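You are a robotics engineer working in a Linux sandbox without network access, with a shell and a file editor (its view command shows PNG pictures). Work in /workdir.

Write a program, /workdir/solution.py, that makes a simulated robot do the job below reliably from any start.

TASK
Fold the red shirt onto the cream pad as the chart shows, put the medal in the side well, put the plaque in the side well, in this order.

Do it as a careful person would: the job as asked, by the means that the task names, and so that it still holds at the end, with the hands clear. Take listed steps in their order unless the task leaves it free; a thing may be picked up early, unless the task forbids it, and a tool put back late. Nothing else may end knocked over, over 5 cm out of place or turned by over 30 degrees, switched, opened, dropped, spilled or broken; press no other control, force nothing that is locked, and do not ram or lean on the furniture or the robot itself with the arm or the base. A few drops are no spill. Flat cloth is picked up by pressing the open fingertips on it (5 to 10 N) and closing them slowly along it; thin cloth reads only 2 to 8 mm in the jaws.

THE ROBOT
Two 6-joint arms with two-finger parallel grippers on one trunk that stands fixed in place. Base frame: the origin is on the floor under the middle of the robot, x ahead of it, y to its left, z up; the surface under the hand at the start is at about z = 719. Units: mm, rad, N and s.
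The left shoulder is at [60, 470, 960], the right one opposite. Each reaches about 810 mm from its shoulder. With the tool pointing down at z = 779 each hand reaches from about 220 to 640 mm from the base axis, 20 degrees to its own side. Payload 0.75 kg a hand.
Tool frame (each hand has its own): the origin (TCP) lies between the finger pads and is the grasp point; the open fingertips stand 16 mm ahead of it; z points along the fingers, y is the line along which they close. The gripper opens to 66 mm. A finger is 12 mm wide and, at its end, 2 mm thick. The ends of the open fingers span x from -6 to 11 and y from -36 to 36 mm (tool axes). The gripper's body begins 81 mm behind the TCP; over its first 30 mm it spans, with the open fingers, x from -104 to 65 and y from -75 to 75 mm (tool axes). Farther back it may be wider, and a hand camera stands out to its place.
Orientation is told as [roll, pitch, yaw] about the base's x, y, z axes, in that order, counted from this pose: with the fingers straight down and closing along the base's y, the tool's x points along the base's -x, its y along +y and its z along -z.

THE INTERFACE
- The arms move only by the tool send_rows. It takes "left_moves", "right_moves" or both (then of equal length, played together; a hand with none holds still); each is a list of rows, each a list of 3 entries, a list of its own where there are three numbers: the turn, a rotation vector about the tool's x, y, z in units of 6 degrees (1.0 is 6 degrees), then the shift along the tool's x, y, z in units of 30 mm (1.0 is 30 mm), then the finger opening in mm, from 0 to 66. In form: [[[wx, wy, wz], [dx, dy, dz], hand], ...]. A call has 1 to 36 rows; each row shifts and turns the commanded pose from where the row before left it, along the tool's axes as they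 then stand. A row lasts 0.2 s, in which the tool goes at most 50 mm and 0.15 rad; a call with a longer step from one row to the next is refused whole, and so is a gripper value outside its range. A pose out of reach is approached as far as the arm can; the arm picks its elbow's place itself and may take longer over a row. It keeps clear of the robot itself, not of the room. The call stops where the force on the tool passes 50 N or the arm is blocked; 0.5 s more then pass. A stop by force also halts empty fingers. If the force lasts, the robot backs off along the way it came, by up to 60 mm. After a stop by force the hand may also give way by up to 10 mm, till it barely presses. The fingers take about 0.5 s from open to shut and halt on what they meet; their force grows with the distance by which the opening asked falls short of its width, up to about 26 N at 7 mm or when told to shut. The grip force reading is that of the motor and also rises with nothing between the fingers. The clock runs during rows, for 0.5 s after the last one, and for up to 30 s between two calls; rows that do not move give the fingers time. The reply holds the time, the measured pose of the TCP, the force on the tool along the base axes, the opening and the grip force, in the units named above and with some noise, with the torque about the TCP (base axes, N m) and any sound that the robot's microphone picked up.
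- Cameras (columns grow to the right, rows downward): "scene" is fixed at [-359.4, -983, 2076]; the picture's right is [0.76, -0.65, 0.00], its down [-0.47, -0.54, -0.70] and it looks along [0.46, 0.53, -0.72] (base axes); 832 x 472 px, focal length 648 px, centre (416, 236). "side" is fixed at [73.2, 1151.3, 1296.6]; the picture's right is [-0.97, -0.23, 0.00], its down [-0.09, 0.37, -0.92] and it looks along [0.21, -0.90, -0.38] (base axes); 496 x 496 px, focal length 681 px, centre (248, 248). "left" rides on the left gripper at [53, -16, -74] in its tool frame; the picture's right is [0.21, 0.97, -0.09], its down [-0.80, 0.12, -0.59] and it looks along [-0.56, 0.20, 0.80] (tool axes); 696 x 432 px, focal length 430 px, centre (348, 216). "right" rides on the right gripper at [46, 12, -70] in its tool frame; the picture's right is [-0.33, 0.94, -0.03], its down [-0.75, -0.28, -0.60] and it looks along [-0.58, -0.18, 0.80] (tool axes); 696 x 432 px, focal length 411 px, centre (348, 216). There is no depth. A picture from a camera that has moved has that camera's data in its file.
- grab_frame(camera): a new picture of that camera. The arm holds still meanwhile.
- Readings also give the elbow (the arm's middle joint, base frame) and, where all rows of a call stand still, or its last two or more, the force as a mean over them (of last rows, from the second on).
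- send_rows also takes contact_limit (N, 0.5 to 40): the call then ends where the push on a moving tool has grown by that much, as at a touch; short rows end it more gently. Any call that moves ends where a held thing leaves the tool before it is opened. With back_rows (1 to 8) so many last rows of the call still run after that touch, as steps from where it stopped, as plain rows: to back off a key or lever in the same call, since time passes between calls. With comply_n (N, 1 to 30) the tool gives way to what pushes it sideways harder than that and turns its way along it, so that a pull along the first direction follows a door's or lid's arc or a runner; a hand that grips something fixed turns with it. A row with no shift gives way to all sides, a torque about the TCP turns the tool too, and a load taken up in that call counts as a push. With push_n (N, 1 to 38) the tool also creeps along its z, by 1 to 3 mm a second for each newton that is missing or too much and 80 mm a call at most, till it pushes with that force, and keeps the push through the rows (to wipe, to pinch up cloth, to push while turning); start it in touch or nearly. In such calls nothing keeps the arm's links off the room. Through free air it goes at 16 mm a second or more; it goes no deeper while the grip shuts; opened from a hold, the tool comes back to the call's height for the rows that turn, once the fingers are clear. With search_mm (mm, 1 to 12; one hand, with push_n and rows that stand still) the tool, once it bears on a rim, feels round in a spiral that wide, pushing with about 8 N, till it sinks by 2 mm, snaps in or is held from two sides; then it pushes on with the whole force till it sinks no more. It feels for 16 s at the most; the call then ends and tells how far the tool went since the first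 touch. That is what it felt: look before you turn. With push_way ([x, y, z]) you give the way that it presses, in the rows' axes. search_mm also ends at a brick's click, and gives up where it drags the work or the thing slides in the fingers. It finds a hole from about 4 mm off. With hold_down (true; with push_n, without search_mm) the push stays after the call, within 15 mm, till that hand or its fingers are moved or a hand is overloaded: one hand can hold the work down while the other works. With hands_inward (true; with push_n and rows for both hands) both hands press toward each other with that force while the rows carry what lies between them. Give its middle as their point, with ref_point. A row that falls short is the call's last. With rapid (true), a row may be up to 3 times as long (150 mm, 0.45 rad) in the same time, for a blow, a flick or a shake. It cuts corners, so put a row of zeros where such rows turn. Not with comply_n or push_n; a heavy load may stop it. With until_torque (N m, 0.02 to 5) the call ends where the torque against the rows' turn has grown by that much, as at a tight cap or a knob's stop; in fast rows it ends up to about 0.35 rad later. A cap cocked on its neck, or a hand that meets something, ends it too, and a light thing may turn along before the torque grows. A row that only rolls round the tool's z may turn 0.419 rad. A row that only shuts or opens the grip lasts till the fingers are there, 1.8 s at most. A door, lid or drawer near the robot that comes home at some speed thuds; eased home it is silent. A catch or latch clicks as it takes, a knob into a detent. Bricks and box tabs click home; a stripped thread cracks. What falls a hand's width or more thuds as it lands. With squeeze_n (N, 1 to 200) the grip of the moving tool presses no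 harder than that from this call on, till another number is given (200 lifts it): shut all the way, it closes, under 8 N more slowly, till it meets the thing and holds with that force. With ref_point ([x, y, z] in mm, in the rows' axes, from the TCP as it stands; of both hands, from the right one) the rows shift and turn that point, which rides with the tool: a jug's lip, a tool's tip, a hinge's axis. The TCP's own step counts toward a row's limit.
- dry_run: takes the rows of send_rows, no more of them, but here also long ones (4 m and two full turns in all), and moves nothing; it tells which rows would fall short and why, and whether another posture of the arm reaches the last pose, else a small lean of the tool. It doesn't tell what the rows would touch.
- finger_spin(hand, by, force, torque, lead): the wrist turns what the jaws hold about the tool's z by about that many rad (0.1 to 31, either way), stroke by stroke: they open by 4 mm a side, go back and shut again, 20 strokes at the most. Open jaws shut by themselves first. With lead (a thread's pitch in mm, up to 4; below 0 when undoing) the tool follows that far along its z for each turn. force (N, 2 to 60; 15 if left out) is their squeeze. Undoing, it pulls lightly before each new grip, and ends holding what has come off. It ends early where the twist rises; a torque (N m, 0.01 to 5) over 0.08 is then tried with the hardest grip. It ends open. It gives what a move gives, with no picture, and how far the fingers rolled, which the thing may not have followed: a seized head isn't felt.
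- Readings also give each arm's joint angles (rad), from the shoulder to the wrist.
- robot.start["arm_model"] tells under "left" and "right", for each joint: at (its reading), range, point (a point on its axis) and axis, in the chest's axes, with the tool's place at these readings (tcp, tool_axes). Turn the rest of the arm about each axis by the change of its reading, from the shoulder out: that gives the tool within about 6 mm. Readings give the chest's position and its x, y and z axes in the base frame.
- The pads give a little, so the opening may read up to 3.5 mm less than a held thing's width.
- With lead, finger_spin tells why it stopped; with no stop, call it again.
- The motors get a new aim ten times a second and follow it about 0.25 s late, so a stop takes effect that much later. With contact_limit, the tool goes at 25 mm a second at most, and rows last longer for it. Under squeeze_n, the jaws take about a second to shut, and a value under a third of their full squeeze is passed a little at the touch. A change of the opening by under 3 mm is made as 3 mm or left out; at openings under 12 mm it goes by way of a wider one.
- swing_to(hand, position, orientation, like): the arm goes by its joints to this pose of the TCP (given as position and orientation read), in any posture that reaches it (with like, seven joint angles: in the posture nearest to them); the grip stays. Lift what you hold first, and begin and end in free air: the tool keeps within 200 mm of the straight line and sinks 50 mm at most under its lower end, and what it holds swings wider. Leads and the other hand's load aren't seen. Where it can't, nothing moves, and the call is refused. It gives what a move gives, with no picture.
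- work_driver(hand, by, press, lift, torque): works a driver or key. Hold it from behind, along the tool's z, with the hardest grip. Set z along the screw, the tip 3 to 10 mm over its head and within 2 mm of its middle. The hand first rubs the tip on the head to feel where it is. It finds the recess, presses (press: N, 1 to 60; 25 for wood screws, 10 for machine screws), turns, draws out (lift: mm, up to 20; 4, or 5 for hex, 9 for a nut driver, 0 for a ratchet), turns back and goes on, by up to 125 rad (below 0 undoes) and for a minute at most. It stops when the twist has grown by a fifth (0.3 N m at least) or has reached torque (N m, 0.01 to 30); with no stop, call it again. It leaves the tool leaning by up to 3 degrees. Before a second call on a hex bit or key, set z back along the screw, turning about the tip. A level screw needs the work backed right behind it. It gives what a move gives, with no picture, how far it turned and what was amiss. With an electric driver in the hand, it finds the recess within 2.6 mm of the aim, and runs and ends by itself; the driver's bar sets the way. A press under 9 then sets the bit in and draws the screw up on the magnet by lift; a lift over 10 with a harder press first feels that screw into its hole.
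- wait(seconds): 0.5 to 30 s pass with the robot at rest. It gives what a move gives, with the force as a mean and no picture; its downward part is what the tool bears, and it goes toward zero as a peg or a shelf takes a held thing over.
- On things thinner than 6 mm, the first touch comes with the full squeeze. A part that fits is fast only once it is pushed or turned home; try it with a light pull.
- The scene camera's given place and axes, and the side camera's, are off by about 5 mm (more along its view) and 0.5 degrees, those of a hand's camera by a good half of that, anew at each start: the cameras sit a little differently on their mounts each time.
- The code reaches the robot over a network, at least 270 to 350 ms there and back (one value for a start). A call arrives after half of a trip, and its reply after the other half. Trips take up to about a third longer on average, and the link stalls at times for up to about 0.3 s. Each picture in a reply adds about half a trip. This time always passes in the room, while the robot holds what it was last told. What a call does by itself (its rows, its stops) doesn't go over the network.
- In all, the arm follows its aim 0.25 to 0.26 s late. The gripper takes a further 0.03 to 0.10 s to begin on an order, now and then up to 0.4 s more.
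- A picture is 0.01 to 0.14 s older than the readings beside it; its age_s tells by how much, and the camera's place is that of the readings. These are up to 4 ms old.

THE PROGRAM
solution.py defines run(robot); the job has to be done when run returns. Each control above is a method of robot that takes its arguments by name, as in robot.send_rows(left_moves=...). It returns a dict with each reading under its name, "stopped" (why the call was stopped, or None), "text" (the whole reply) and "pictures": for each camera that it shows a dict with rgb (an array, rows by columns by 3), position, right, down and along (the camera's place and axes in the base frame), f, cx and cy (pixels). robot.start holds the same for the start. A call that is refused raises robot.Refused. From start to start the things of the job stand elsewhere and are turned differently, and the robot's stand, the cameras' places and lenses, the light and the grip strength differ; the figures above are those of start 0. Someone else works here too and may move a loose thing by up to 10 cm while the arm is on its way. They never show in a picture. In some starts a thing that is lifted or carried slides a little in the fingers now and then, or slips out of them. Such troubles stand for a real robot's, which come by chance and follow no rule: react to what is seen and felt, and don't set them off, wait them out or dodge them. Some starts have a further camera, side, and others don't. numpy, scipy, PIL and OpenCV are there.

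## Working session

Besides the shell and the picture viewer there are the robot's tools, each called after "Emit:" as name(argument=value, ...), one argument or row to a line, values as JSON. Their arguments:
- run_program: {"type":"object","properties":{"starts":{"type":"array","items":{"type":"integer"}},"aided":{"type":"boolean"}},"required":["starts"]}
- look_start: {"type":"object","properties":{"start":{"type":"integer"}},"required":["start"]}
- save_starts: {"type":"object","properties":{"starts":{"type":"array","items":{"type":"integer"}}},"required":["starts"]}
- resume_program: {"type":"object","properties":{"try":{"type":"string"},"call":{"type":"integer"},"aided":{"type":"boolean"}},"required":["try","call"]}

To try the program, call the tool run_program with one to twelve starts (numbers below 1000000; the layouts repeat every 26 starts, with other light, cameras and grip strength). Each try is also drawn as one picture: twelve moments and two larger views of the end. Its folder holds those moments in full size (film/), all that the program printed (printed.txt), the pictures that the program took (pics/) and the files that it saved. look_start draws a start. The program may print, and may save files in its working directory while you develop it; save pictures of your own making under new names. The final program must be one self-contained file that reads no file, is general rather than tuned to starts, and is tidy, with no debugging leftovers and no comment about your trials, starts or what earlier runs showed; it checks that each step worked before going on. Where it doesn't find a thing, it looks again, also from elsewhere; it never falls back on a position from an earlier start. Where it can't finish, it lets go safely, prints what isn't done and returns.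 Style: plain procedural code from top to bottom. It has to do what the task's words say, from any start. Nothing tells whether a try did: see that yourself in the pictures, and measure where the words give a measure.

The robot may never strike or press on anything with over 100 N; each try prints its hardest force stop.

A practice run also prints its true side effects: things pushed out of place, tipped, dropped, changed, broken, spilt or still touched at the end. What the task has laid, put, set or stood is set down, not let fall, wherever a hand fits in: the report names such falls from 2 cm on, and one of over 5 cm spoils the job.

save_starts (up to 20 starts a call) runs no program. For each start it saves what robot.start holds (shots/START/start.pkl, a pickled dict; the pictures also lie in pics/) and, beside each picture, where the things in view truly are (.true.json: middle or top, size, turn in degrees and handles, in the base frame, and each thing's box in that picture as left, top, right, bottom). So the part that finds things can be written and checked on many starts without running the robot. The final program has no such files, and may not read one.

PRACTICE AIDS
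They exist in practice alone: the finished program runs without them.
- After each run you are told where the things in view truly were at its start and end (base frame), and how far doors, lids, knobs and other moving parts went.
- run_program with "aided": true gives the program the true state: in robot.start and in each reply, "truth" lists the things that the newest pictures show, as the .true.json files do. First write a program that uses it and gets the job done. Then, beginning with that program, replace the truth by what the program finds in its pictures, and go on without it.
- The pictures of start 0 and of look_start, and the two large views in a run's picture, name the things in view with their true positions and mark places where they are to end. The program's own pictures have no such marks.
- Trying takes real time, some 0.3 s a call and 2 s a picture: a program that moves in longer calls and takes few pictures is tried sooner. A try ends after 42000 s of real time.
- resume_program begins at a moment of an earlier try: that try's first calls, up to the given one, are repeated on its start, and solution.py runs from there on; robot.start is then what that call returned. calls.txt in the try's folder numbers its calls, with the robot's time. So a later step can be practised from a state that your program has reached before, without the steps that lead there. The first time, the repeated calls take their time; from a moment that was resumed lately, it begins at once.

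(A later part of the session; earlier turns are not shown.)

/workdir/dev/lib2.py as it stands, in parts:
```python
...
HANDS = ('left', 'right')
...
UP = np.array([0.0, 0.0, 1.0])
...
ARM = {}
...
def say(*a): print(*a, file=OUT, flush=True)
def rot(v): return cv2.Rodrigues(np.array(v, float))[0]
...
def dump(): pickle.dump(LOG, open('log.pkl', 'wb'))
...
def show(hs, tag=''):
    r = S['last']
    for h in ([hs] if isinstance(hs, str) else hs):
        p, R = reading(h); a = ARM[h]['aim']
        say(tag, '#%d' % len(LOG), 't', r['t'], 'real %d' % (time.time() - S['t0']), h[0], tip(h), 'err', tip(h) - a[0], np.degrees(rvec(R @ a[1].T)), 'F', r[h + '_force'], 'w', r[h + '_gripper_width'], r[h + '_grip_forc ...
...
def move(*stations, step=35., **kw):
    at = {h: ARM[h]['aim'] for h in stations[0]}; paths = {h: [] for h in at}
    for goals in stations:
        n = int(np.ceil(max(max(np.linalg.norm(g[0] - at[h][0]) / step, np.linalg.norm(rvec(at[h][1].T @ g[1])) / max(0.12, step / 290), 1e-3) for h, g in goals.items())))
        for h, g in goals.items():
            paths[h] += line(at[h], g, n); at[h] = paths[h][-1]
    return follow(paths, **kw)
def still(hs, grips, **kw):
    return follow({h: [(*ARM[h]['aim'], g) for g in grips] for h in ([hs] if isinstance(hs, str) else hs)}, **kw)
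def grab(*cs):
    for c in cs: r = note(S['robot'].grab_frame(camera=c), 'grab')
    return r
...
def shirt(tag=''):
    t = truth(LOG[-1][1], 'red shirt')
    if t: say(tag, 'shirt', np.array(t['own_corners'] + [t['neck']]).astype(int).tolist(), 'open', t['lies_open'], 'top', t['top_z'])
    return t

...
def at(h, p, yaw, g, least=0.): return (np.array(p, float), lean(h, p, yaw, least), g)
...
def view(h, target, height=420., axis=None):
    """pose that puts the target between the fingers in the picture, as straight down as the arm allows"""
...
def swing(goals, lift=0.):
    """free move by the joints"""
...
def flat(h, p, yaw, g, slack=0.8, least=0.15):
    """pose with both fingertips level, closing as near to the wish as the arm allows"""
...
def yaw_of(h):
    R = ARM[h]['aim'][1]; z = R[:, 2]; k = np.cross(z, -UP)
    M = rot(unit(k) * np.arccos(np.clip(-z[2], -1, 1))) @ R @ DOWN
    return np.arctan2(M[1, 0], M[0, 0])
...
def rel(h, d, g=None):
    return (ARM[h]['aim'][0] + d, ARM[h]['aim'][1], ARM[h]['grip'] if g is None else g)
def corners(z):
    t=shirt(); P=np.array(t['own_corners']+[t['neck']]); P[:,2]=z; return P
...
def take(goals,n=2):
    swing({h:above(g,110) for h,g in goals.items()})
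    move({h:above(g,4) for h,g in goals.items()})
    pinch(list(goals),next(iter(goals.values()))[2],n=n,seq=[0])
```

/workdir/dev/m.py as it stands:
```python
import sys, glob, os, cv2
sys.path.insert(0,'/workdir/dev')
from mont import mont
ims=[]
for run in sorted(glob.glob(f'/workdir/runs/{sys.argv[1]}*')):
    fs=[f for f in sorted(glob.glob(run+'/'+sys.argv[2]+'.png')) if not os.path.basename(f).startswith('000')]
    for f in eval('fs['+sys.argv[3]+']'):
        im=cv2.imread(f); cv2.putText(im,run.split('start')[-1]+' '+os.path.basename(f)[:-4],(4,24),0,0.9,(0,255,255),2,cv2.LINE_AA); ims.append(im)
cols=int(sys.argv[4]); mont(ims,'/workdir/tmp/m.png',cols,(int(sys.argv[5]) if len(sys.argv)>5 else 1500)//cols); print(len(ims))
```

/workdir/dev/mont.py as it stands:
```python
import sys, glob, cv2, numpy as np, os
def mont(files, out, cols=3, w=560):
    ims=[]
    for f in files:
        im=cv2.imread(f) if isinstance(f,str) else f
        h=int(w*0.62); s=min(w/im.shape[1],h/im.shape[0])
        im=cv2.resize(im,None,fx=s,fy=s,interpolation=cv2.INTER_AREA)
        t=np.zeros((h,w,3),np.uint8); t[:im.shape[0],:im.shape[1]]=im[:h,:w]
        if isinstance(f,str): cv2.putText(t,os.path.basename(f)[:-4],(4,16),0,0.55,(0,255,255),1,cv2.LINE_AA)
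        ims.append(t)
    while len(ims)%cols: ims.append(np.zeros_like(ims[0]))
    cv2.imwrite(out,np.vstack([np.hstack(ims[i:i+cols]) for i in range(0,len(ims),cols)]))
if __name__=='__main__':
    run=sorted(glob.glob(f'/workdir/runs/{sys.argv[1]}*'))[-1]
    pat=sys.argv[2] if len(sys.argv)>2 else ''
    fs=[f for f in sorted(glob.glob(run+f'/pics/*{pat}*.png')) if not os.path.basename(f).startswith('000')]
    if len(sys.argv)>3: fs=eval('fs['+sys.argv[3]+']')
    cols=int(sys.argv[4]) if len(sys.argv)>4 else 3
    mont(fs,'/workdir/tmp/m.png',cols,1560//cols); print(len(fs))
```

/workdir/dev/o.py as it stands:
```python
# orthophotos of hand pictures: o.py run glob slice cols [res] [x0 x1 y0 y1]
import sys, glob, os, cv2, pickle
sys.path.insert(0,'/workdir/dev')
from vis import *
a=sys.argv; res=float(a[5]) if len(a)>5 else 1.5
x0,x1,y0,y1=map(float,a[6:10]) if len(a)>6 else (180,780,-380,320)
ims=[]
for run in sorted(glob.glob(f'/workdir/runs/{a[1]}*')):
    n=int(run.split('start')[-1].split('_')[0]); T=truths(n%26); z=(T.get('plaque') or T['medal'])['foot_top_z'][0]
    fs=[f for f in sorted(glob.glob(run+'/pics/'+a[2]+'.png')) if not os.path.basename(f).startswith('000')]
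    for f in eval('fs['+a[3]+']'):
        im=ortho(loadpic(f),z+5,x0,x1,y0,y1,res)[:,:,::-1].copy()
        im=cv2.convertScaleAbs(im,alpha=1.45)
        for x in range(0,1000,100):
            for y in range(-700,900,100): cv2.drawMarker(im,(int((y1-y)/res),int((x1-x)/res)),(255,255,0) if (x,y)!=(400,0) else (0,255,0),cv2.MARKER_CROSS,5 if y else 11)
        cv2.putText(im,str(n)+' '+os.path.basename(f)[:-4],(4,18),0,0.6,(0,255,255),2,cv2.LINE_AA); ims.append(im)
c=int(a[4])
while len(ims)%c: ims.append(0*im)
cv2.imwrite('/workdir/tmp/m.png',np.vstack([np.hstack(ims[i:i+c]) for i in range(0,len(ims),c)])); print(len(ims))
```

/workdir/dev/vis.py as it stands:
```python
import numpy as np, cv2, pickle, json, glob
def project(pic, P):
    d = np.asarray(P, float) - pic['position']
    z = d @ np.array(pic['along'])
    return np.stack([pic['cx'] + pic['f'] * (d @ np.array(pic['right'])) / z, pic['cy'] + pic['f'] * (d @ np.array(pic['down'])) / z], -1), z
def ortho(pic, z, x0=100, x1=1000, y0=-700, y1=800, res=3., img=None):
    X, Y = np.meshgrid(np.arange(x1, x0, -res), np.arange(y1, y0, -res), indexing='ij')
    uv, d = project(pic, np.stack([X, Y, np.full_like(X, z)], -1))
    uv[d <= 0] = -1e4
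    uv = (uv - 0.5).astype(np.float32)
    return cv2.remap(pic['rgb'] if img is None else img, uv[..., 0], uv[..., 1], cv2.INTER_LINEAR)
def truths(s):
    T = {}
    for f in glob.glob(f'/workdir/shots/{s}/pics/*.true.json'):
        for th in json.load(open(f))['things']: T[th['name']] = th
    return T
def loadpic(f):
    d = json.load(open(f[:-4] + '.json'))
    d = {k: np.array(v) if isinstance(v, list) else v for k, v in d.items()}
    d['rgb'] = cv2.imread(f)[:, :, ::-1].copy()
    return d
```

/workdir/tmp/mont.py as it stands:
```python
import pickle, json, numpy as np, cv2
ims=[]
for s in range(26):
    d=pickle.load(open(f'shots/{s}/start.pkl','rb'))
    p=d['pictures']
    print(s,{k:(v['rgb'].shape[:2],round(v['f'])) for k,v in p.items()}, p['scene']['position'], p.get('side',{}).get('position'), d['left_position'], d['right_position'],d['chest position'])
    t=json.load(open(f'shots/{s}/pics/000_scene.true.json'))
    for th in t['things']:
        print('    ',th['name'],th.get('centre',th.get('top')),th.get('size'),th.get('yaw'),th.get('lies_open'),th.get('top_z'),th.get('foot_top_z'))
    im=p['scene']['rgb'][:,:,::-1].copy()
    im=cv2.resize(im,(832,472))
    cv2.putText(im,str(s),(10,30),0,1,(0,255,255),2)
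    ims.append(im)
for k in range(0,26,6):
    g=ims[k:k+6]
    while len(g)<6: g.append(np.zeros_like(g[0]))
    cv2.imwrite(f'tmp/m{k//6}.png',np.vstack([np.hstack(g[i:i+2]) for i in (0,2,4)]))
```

View /workdir/tmp/m.png

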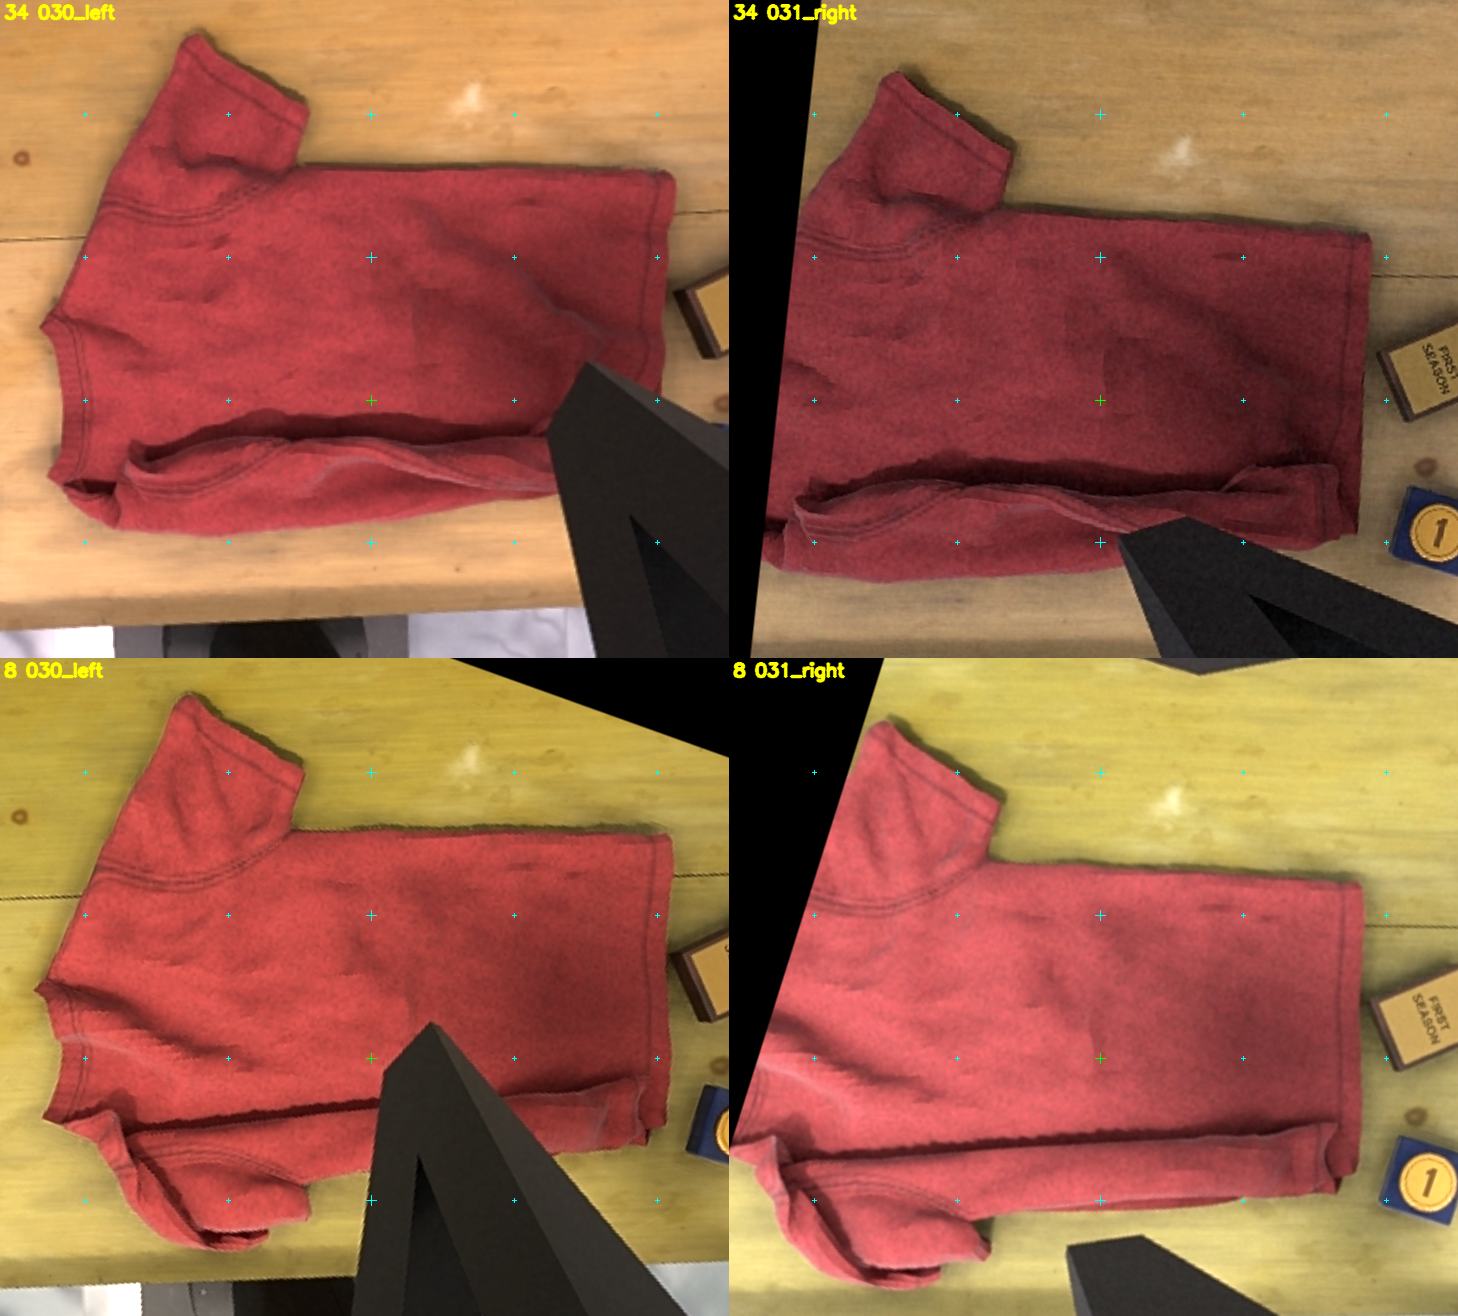

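```bash
cd /workdir && cat >> dev/lib2.py <<'E'
def rigid(T,P):
    T=np.array(T,float); P=np.array(P,float)[:,:2]; a=T-T.mean(0); b=P-P.mean(0)
    th=np.arctan2((a[:,0]*b[:,1]-a[:,1]*b[:,0]).sum(),(a*b).sum()); K=rot([0,0,th])
    return np.r_[P.mean(0)-K[:2,:2]@T.mean(0),0],K,th
def carry(*st,**kw):
    y={h:yaw_of(h) for h in st[0]}
    return move(*[{h:at(h,p,y[h],0,.15) for h,p in s.items()} for s in st],**kw)
def let_go(hs,g=30):
    still(hs,[g,g]); move({h:rel(h,-45*ARM[h]['aim'][1][:,2]+20*UP) for h in hs})
E
cat > dev/e11.py <<'E'
    Dg=D+F@[-15,13,0]; xf=310; yh=-200
    pad=np.array([391,504,742.])
    G=N+F@[-26,-120,0]
    take({'left':flat('left',G,a-.5,30),'right':flat('right',Dg,a+np.pi/2,30)})
    yl,yr=yaw_of('left'),yaw_of('right')
    turn=-np.pi/2-a; fl=28; fr=48; sep=355
    def side(xl,zl,xr,zr,k=1.): return {'left':at('left',[xf+xl,yh+20+sep,z+zl],yl+turn*k,0,.3),'right':at('right',[xf+xr,yh+20,z+zr],yr+turn*k,0,.3)}
    m=side(90,fl+230,220,fr+230,.6); m['left']=at('left',m['left'][0]-[0,40,0],yl+turn*.6,0,.3)
    move({h:rel(h,80*UP) for h in HANDS},m,side(260,fl+390,260,fr+380),side(400,fl+380,400,fr+370),side(345,fl+330,345,fr+320),side(10,fl+90,10,fr+60),side(5,15,-fr+10,15)); show(HANDS)
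    let_go(HANDS); swing({'right':view('right',[450,0,z],640)}); grab('right')
    C,D,B,A,N=corners(z)
    o,K,th=rigid([[150,0],[245,330],[0,415],[-150,0]],[C,A,N,D]); o[2]=z; say('frame',o,th)
    def fold(s,tipc,hemc,th0):
        take({'left':flat('left',tipc+K@[-12*s,-12,0],th,30),'right':flat('right',hemc+K@[-10*s,18,0],th,30)})
        carry(*[{h:o+K@[s*(92+f*np.cos(t)),v,16+.8*f*np.sin(t)] for h,f,v in(('left',138,316),('right',44,16))} for t in np.radians([th0,70,100,130,155,180])]); show(HANDS)
        let_go(HANDS); swing({'right':view('right',[420,0,z],600),'left':view('left',[420,150,z],500)}); grab('right')
    fold(-1,B,D,45)
    C,D,B,A,N=corners(z)
    o,K,th=rigid([[150,0],[245,330],[0,415]],[C,A,N]); o[2]=z; say('frame',o,th)
    fold(1,A,C,35)
    C,D,B,A,N=corners(z); o=N-K@[0,415,0]
    take({'left':flat('left',o+K@[-82,16,0],th-np.pi/2,40,.3),'right':flat('right',o+K@[82,16,0],th+np.pi/2,40,.3)})
    def hem(v,h): return {'left':o+K@[-80,v,h],'right':o+K@[80,v,h]}
    carry(hem(16,130)); N2=corners(z)[4]; L=(K.T@(N2-o))[1]; say('slide',415-L)
    carry(hem(L-200,195),hem(L-100,135),hem(L-15,28)); show(HANDS)
    let_go(HANDS,36); swing({'right':view('right',[400,50,z],520),'left':at('left',o+K@[0,L,150],th,60)}); grab('right','side')
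    C,D,B,A,N=corners(z)
    if V==0: p=N+K@[0,-14,0]; y0=th; y1=-np.pi/2; s=1; op=56
    if V==1: p=N+K@[0,-200,0]; y0=th; y1=np.pi/2; s=-1; op=50
    if V==2: p=N+K@[0,-198,0]; y0=th-np.pi/2; y1=0; s=-1; op=36
    take({'left':at('left',p,y0,op)})
    def L_(p,y): return {'left':at('left',p,y,0)}
    move(L_(p+K@[0,-100*s,130],y0),L_(p+K@[0,-120*s,250],y0),L_([400,250,z+280],(y0+y1)/2)); show('left'); shirt(); grab('scene','side')
    move(L_(pad+[-135*s,0,250],y1)); shirt(); grab('side')
    move(L_(pad+[-110*s,0,205],y1),L_(pad+[0,0,135],y1),L_(pad+[70*s,0,65],y1),L_(pad+[98*s,0,22],y1)); shirt()
    let_go(['left'],40); swing({'left':view('left',pad,450)}); grab('left','side'); shirt()
    dump()
E
cat dev/lib2.py dev/pre.py dev/e11.py > solution.py
```

```text
(no output)
```

Emit:
run_program(
  starts=[8,34,60],
  aided=true,
)

```text
start 8: the program ran to its end; ended at 144 s after 59 calls; force stops 0; side effects: none; picture: runs/017_start8/film.png
truly, at the start (base frame, mm): red shirt middle [399.0, -20.0, 746.0], its own corners (two of the hem, then the upper outer ends) [[344.0, -24.0, 727.0], [405.0, -16.0, 726.0], [408.0, -90.0, 726.0], [400.0, 103.0, 726.0]], the middle of its top edge [455.0, -4.0, 726.0], 22% lying open; medal middle [324.0, -254.0, 735.0], turned -107.0 degrees; side well top [395.0, 351.0, 730.0], turned -89.0 degrees; plaque middle [437.0, -257.0, 733.0], turned -157.0 degrees; shadow box middle [392.0, 461.0, 740.0], turned -89.0 degrees
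truly, at the end (base frame, mm): red shirt middle [373.0, 19.0, 739.0], its own corners (two of the hem, then the upper outer ends) [[429.0, -186.0, 744.0], [379.0, -203.0, 747.0], [400.0, 115.0, 739.0], [266.0, 101.0, 741.0]], the middle of its top edge [349.0, 201.0, 726.0], 37% lying open; medal middle [324.0, -254.0, 735.0], turned -107.0 degrees; side well top [395.0, 351.0, 730.0], turned -89.0 degrees; plaque middle [437.0, -257.0, 733.0], turned -157.0 degrees; shadow box middle [392.0, 461.0, 740.0], turned -89.0 degrees; pad middle [391.0, 504.0, 738.0]
truly, parts that move: white frame strut turns from 0 (shut) to 38 (open) degrees: 38.4 at the start, 38.4 to 38.4 on the way, 38.4 at the end

start 34: the program ran to its end; ended at 137 s after 59 calls; force stops 0; side effects: none; picture: runs/017_start34/film.png
truly, at the start (base frame, mm): red shirt middle [399.0, -20.0, 746.0], its own corners (two of the hem, then the upper outer ends) [[344.0, -24.0, 727.0], [405.0, -16.0, 726.0], [408.0, -90.0, 726.0], [400.0, 103.0, 726.0]], the middle of its top edge [455.0, -4.0, 726.0], 22% lying open; medal middle [324.0, -254.0, 735.0], turned -107.0 degrees; side well top [395.0, 351.0, 730.0], turned -89.0 degrees; plaque middle [437.0, -257.0, 733.0], turned -157.0 degrees; shadow box middle [392.0, 461.0, 740.0], turned -89.0 degrees
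truly, at the end (base frame, mm): red shirt middle [349.0, 19.0, 743.0], its own corners (two of the hem, then the upper outer ends) [[422.0, -167.0, 742.0], [336.0, -189.0, 739.0], [338.0, 88.0, 735.0], [220.0, 117.0, 734.0]], the middle of its top edge [350.0, 169.0, 737.0], 31% lying open; medal middle [324.0, -254.0, 735.0], turned -107.0 degrees; plaque middle [437.0, -257.0, 733.0], turned -157.0 degrees; folding chart middle [900.0, -146.0, 857.0], turned -86.0 degrees

start 60: the program ran to its end; ended at 148 s after 59 calls; force stops 0; side effects: none; picture: runs/017_start60/film.png
truly, at the start (base frame, mm): red shirt middle [399.0, -20.0, 746.0], its own corners (two of the hem, then the upper outer ends) [[344.0, -24.0, 727.0], [405.0, -16.0, 726.0], [408.0, -90.0, 726.0], [400.0, 103.0, 726.0]], the middle of its top edge [455.0, -4.0, 726.0], 22% lying open; medal middle [324.0, -254.0, 735.0], turned -107.0 degrees; side well top [395.0, 351.0, 730.0], turned -89.0 degrees; plaque middle [437.0, -257.0, 733.0], turned -157.0 degrees
truly, at the end (base frame, mm): red shirt middle [333.0, 63.0, 735.0], its own corners (two of the hem, then the upper outer ends) [[393.0, 155.0, 744.0], [444.0, -1.0, 729.0], [223.0, 31.0, 641.0], [303.0, 100.0, 752.0]], the middle of its top edge [329.0, 188.0, 726.0], 32% lying open; medal middle [324.0, -254.0, 735.0], turned -107.0 degrees; side well top [394.0, 358.0, 730.0], turned -89.0 degrees; plaque middle [437.0, -257.0, 733.0], turned -157.0 degrees; pad middle [393.0, 512.0, 739.0]; shadow box middle [393.0, 468.0, 740.0], turned -89.0 degrees; large picture frame middle [679.0, 522.0, 732.0], turned 93.0 degrees; grey frame glass middle [679.0, 522.0, 731.0], turned 93.0 degrees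; spotted backing board middle [679.0, 522.0, 729.0], turned 93.0 degrees
truly, parts that move: white frame strut turns from 0 (shut) to 38 (open) degrees: 38.4 at the start, 38.4 to 38.4 on the way, 38.4 at the end
```

```bash
cd /workdir && R=$(ls runs | tail -1 | cut -c1-3) && tail -n +10 runs/${R}_start8/out.txt | cut -c1-150 && python3 dev/m.py $R 'pics/*' '-10:' 5 2100
```

```text
pinch #13 t 42.4 real 205 l [ 431.7 -124.7  732.3] err [  8.3 -17.9   3. ] [-1.5 -0.7  0.3] F [-4.2, 6.7, 8.8] w 2.1 6.7 
pinch #13 t 42.4 real 205 r [ 589.3 -209.1  729.6] err [ 3.2 -0.3  3. ] [ 0.3 -0.6  0.1] F [-1.0, -2.1, 8.3] w 2.9 6.7 
 #15 t 52.8 real 258 l [321.2 164.1 728.7] err [  6.2 -10.9 -11.3] [-0.2  0.1  0.5] F [-1.5, 1.9, 9.5] w 2.1 6.8 
 #15 t 52.8 real 258 r [ 269.2 -181.8  734.2] err [-2.8 -1.8 -5.8] [-0.2  0.1 -0.2] F [1.1, 0.7, 0.4] w 2.7 6.0 
 shirt [[560, -189, 726], [252, -201, 729], [269, 68, 737], [641, 135, 734], [399, 207, 726]] open 0.84 top 763.0
frame [ 406.3 -199.7  725. ] 0.02458002708106473
pinch #22 t 68.2 real 309 l [288.7  47.  730.6] err [ 7.4 -9.3  3. ] [ 0.  -0.2 -0.1] F [2.1, -1.9, 7.2] w 4.0 29.1 
pinch #22 t 68.2 real 309 r [ 258.4 -185.7  729.3] err [-3.1 -3.   3. ] [-0.1 -0.3  0.4] F [-2.9, -2.9, 16.7] w 2.3 28.4 
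 #23 t 72.1 real 339 l [444.  102.  744.3] err [ -0.6 -15.4   3.3] [-0.2  0.2 -0.7] F [-2.8, 0.2, 0.4] w 3.8 29.2 
 #23 t 72.1 real 339 r [ 355.9 -182.1  741.7] err [-2.   2.8  0.7] [0.3 0.  0.4] F [-0.5, 0.9, 0.8] w 2.3 29.0 
 shirt [[523, -181, 727], [386, -194, 752], [447, 119, 762], [596, 153, 734], [345, 203, 726]] open 0.61 top 774.0
frame [ 379.  -200.7  725. ] 0.08918978703911845
pinch #30 t 89.2 real 411 l [593.8 131.6 729.1] err [ 8.7 -8.4  3. ] [ 0.  -0.2  0.1] F [-4.6, 3.9, 4.9] w 3.4 28.9 
pinch #30 t 89.2 real 411 r [ 509.3 -165.4  729.4] err [-2.2 -1.4  3. ] [ 0.1 -0.2  0.1] F [-1.0, 0.5, 8.8] w 2.5 29.1 
 #31 t 93.1 real 437 l [312.  102.9 739.9] err [ 6.9 -7.  -1.1] [0.3 0.1 0.3] F [1.3, -2.0, 1.9] w 3.1 29.2 
 #31 t 93.1 real 437 r [ 422.4 -183.4  740.4] err [-2.9 -2.9 -0.6] [ 0.   0.3 -0.5] F [1.0, 0.6, 1.1] w 2.5 29.1 
 shirt [[436, -183, 745], [387, -200, 747], [400, 116, 739], [267, 102, 742], [349, 201, 726]] open 0.36 top 774.0
pinch #38 t 111.2 real 506 l [ 310.1 -216.2  730.1] err [  7.2 -12.5   3. ] [-0.1 -0.4 -0.6] F [-2.6, 5.6, 2.4] w 0.0 23.0 
pinch #38 t 111.2 real 506 r [ 462.6 -190.6  727.6] err [-3.6 -1.5  3. ] [ 0.  -0.1  0.4] F [-3.7, -2.4, 11.1] w 0.0 22.5 
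 shirt [[429, -186, 744], [379, -203, 747], [400, 116, 739], [267, 102, 742], [349, 201, 726]] open 0.36 top 775.0
slide 0.0
NO LEAN right [430.  193.2 753. ]
UNREACHABLE right [431.9 172.  779.8] -0.04384131851766715
UNREACHABLE right [430.  193.2 753. ] -0.2422675016421041
 #40 t 116.6 real 516 l [278.2 170.2 751.3] err [ 7.6 -8.8 -1.7] [ 0.4  0.3 -0.5] F [-0.4, -0.3, 1.5] w 0.0 22.6 {'right hand out of reach, approached
 #40 t 116.6 real 516 r [426.9 172.7 781.2] err [ -3.1 -20.5  28.2] [-2.9  1.1 -0.2] F [-3.8, -6.4, 1.6] w 0.0 22.7 {'right hand out of reach, approac
UNREACHABLE right [430.  193.2 753. ] -0.2422675016421041
UNREACHABLE right [430.  193.2 753. ] -0.2422675016421041
 shirt [[429, -186, 744], [379, -203, 747], [400, 115, 739], [266, 102, 741], [349, 201, 726]] open 0.37 top 773.0
pinch #48 t 126.8 real 547 l [278.9 128.2 726.5] err [-71.3 -58.9   3. ] [ -2.3  -5.3 -57.8] F [-1.6, 2.3, 1.8] w 0.0 21.3 {'stops so far': 1}
 #49 t 130.9 real 555 l [ 320.   130.4 1017.5] err [ -80.  -119.6   12.5] [ -4.7  -5.  -59.9] F [-9.5, 0.2, -2.6] w 0.0 21.2 {'stops so far': 1}
 shirt [[429, -186, 744], [379, -203, 747], [400, 115, 739], [266, 101, 741], [349, 201, 726]] open 0.37 top 773.0
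 shirt [[429, -186, 744], [379, -203, 747], [400, 115, 739], [266, 101, 741], [349, 201, 726]] open 0.37 top 773.0
 shirt [[429, -186, 744], [379, -203, 747], [400, 115, 739], [266, 101, 741], [349, 201, 726]] open 0.37 top 773.0
 shirt [[429, -186, 744], [379, -203, 747], [400, 115, 739], [266, 101, 741], [349, 201, 726]] open 0.37 top 773.0
30
```

View /workdir/tmp/m.png

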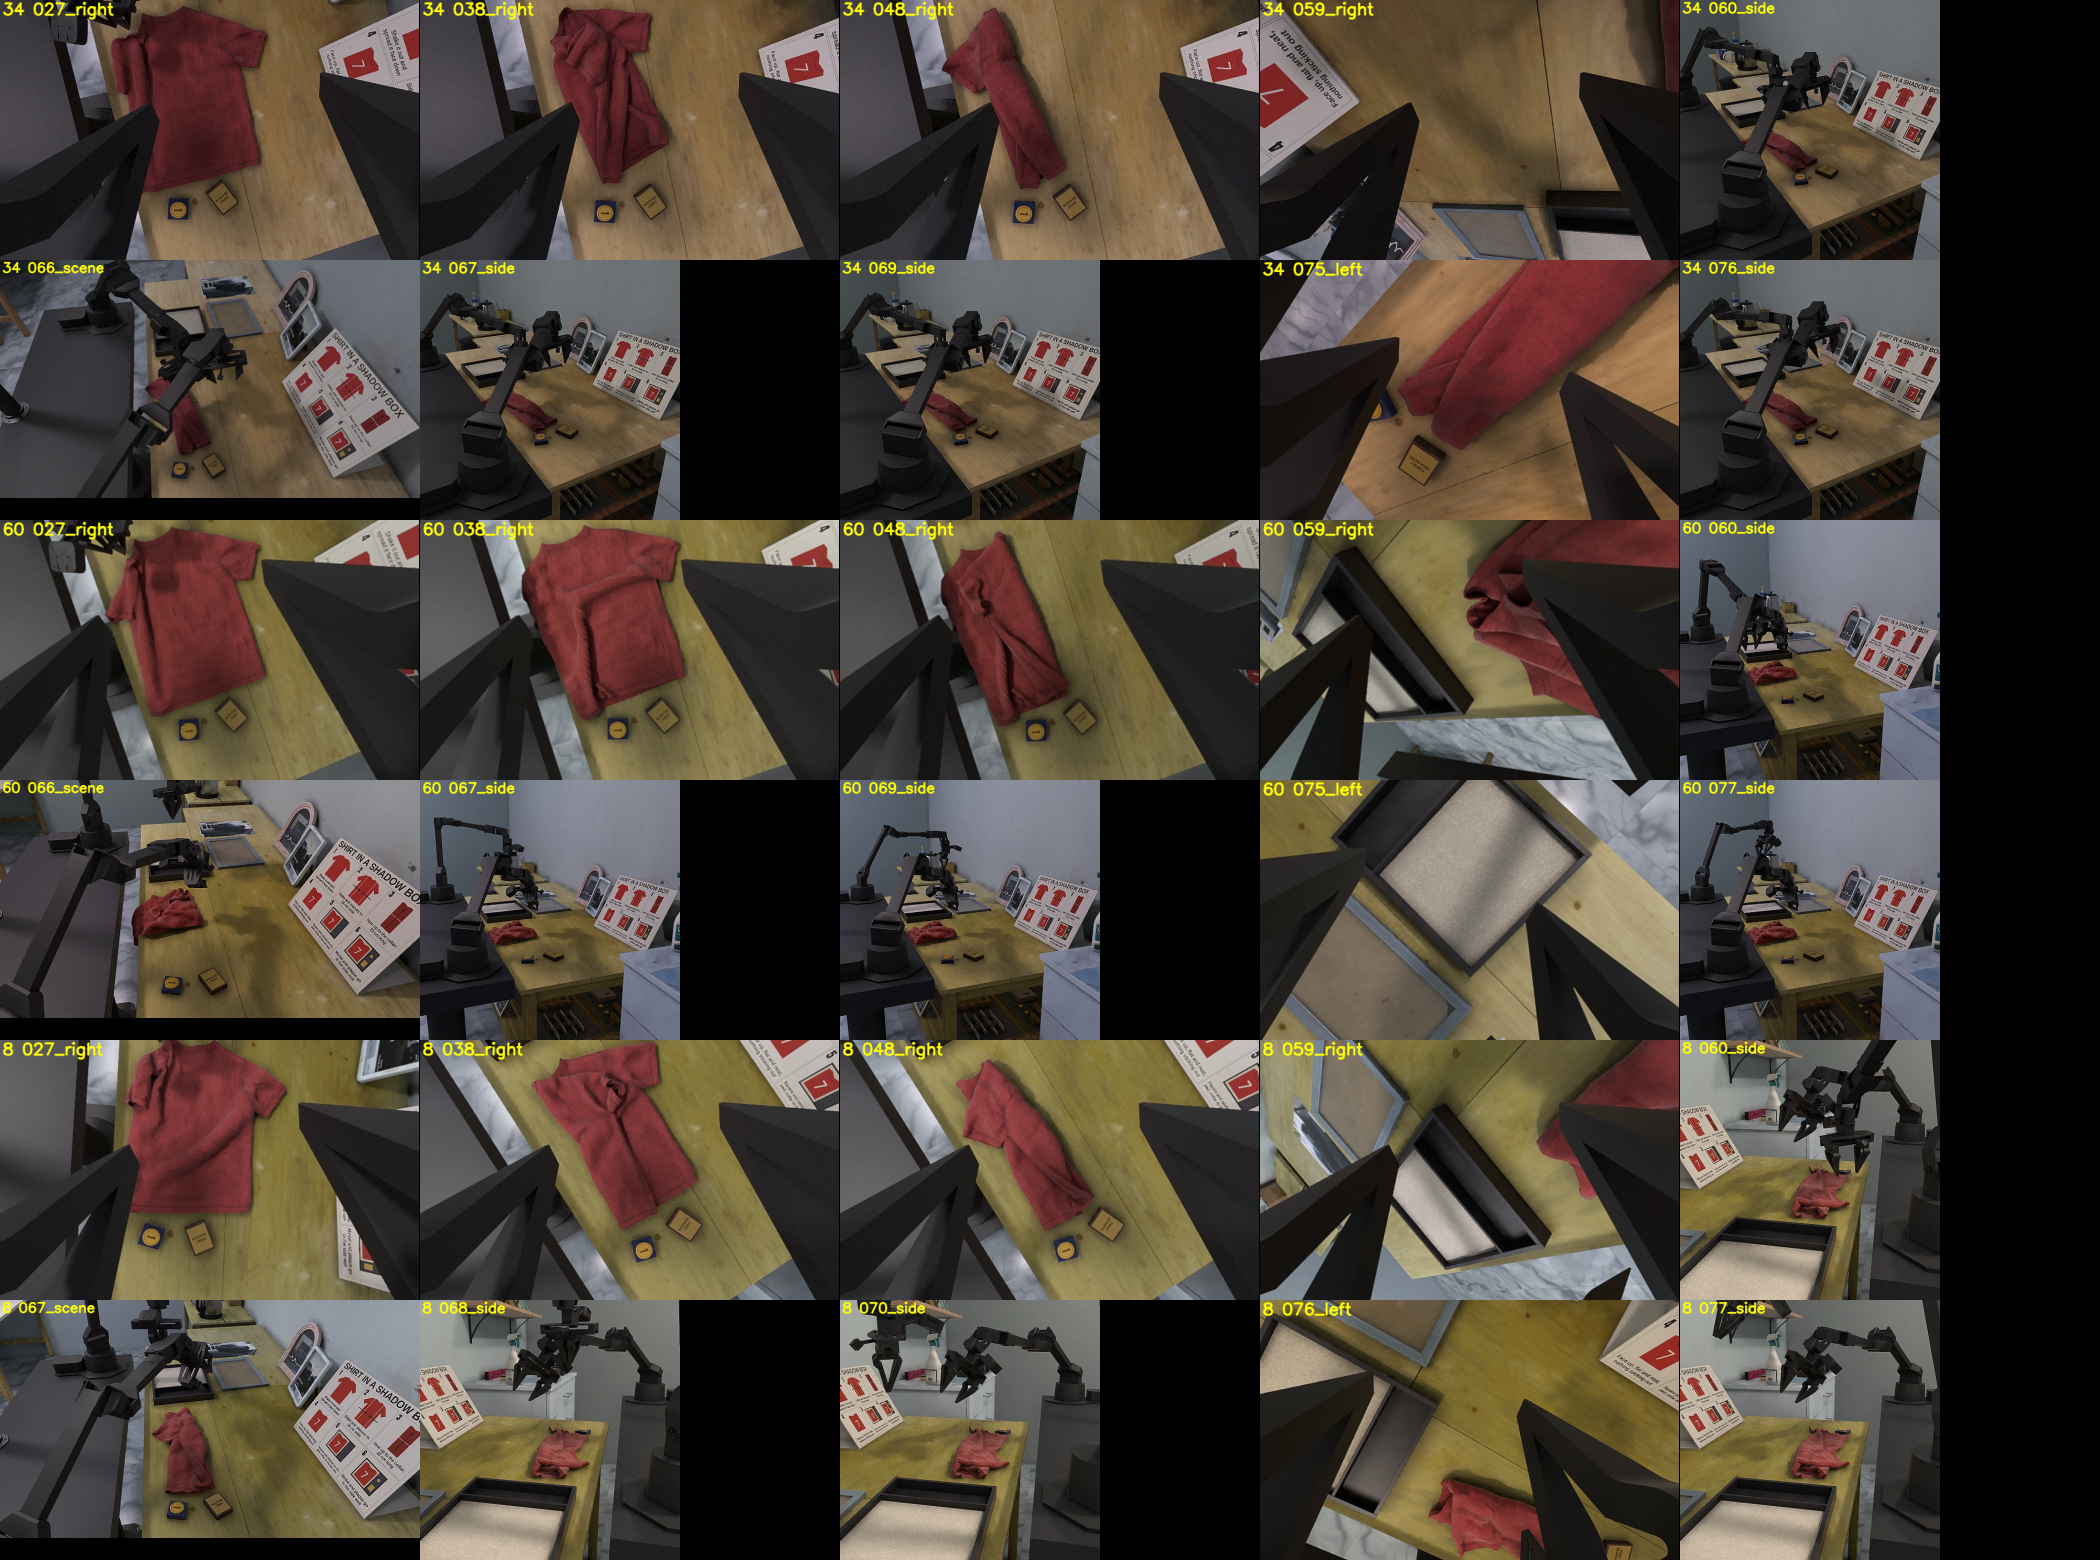

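```bash
cd /workdir && python3 dev/o.py '017' '*right' ':3' 3 1.0 190 680 -250 260; grep -h -A3 '#22' runs/017_start[36]*/out.txt | cut -c1-150;  grep -h shirt runs/017_start60/out.txt | sed -n 4,8p
```

```text
9
pinch #22 t 68.0 real 366 l [324.8  94.4 730.7] err [ 2.9 -8.5  3. ] [-0.4 -0.6  0.3] F [2.2, -1.1, 8.0] w 4.0 23.3 
pinch #22 t 68.0 real 366 r [ 267.4 -167.5  729.8] err [1.2 1.6 3. ] [-0.1  0.   0. ] F [-0.1, -0.9, 8.0] w 4.7 22.8 
 #23 t 72.1 real 432 l [443.3 107.1 741.8] err [ -8.5 -14.5   0.8] [-0.1  0.3 -1.2] F [-3.5, -1.4, 1.7] w 4.0 22.6 
 #23 t 72.1 real 432 r [ 356.1 -170.1  745.7] err [1.2 7.3 4.7] [ 0.3 -0.3  0.5] F [-0.4, 0.8, 0.7] w 4.7 22.7 
 shirt [[485, -121, 761], [342, -178, 740], [325, 108, 761], [524, 190, 739], [356, 184, 751]] open 0.51 top 783.0
--
pinch #22 t 72.0 real 347 l [301.9  41.8 728.6] err [ 5.  -4.2  3. ] [-0.2 -0.3  0.3] F [2.2, 0.2, 8.5] w 3.5 4.5 
pinch #22 t 72.0 real 347 r [ 266.9 -170.3  729.5] err [-0.2 -4.2  3. ] [-0.2  0.2 -0. ] F [0.4, 0.1, 8.4] w 3.8 25.4 
 #23 t 74.1 real 362 l [241.5 125.5 833.3] err [0. 0. 0.] [-1.7  2.4 -0.5] F [-0.7, 0.2, -2.0] w 0.0 19.6 {'stopped in row 7 (left hand)': 'the held t
 #23 t 74.1 real 362 r [ 287.6 -174.3  775.2] err [0. 0. 0.] [0.7 1.2 0.3] F [-1.1, 0.6, -2.0] w 3.8 25.1 {'stopped in row 7 (left hand)': 'the held t
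 shirt [[495, -182, 730], [256, -204, 727], [226, 80, 625], [587, 128, 739], [339, 206, 727]] open 0.82 top 759.0
 shirt [[550, -193, 726], [257, -184, 726], [285, 58, 749], [646, 140, 735], [401, 226, 726]] open 0.86 top 758.0
 shirt [[495, -182, 730], [256, -204, 727], [226, 80, 625], [587, 128, 739], [339, 206, 727]] open 0.82 top 759.0
 shirt [[403, -180, 740], [251, -210, 726], [225, 82, 626], [300, 134, 750], [340, 208, 726]] open 0.53 top 771.0
 shirt [[401, -201, 832], [301, -250, 746], [220, 38, 639], [307, 98, 750], [340, 181, 726]] open 0.5 top 867.0
 shirt [[393, 155, 744], [444, -1, 729], [223, 31, 641], [303, 100, 752], [329, 188, 726]] open 0.32 top 782.0
```

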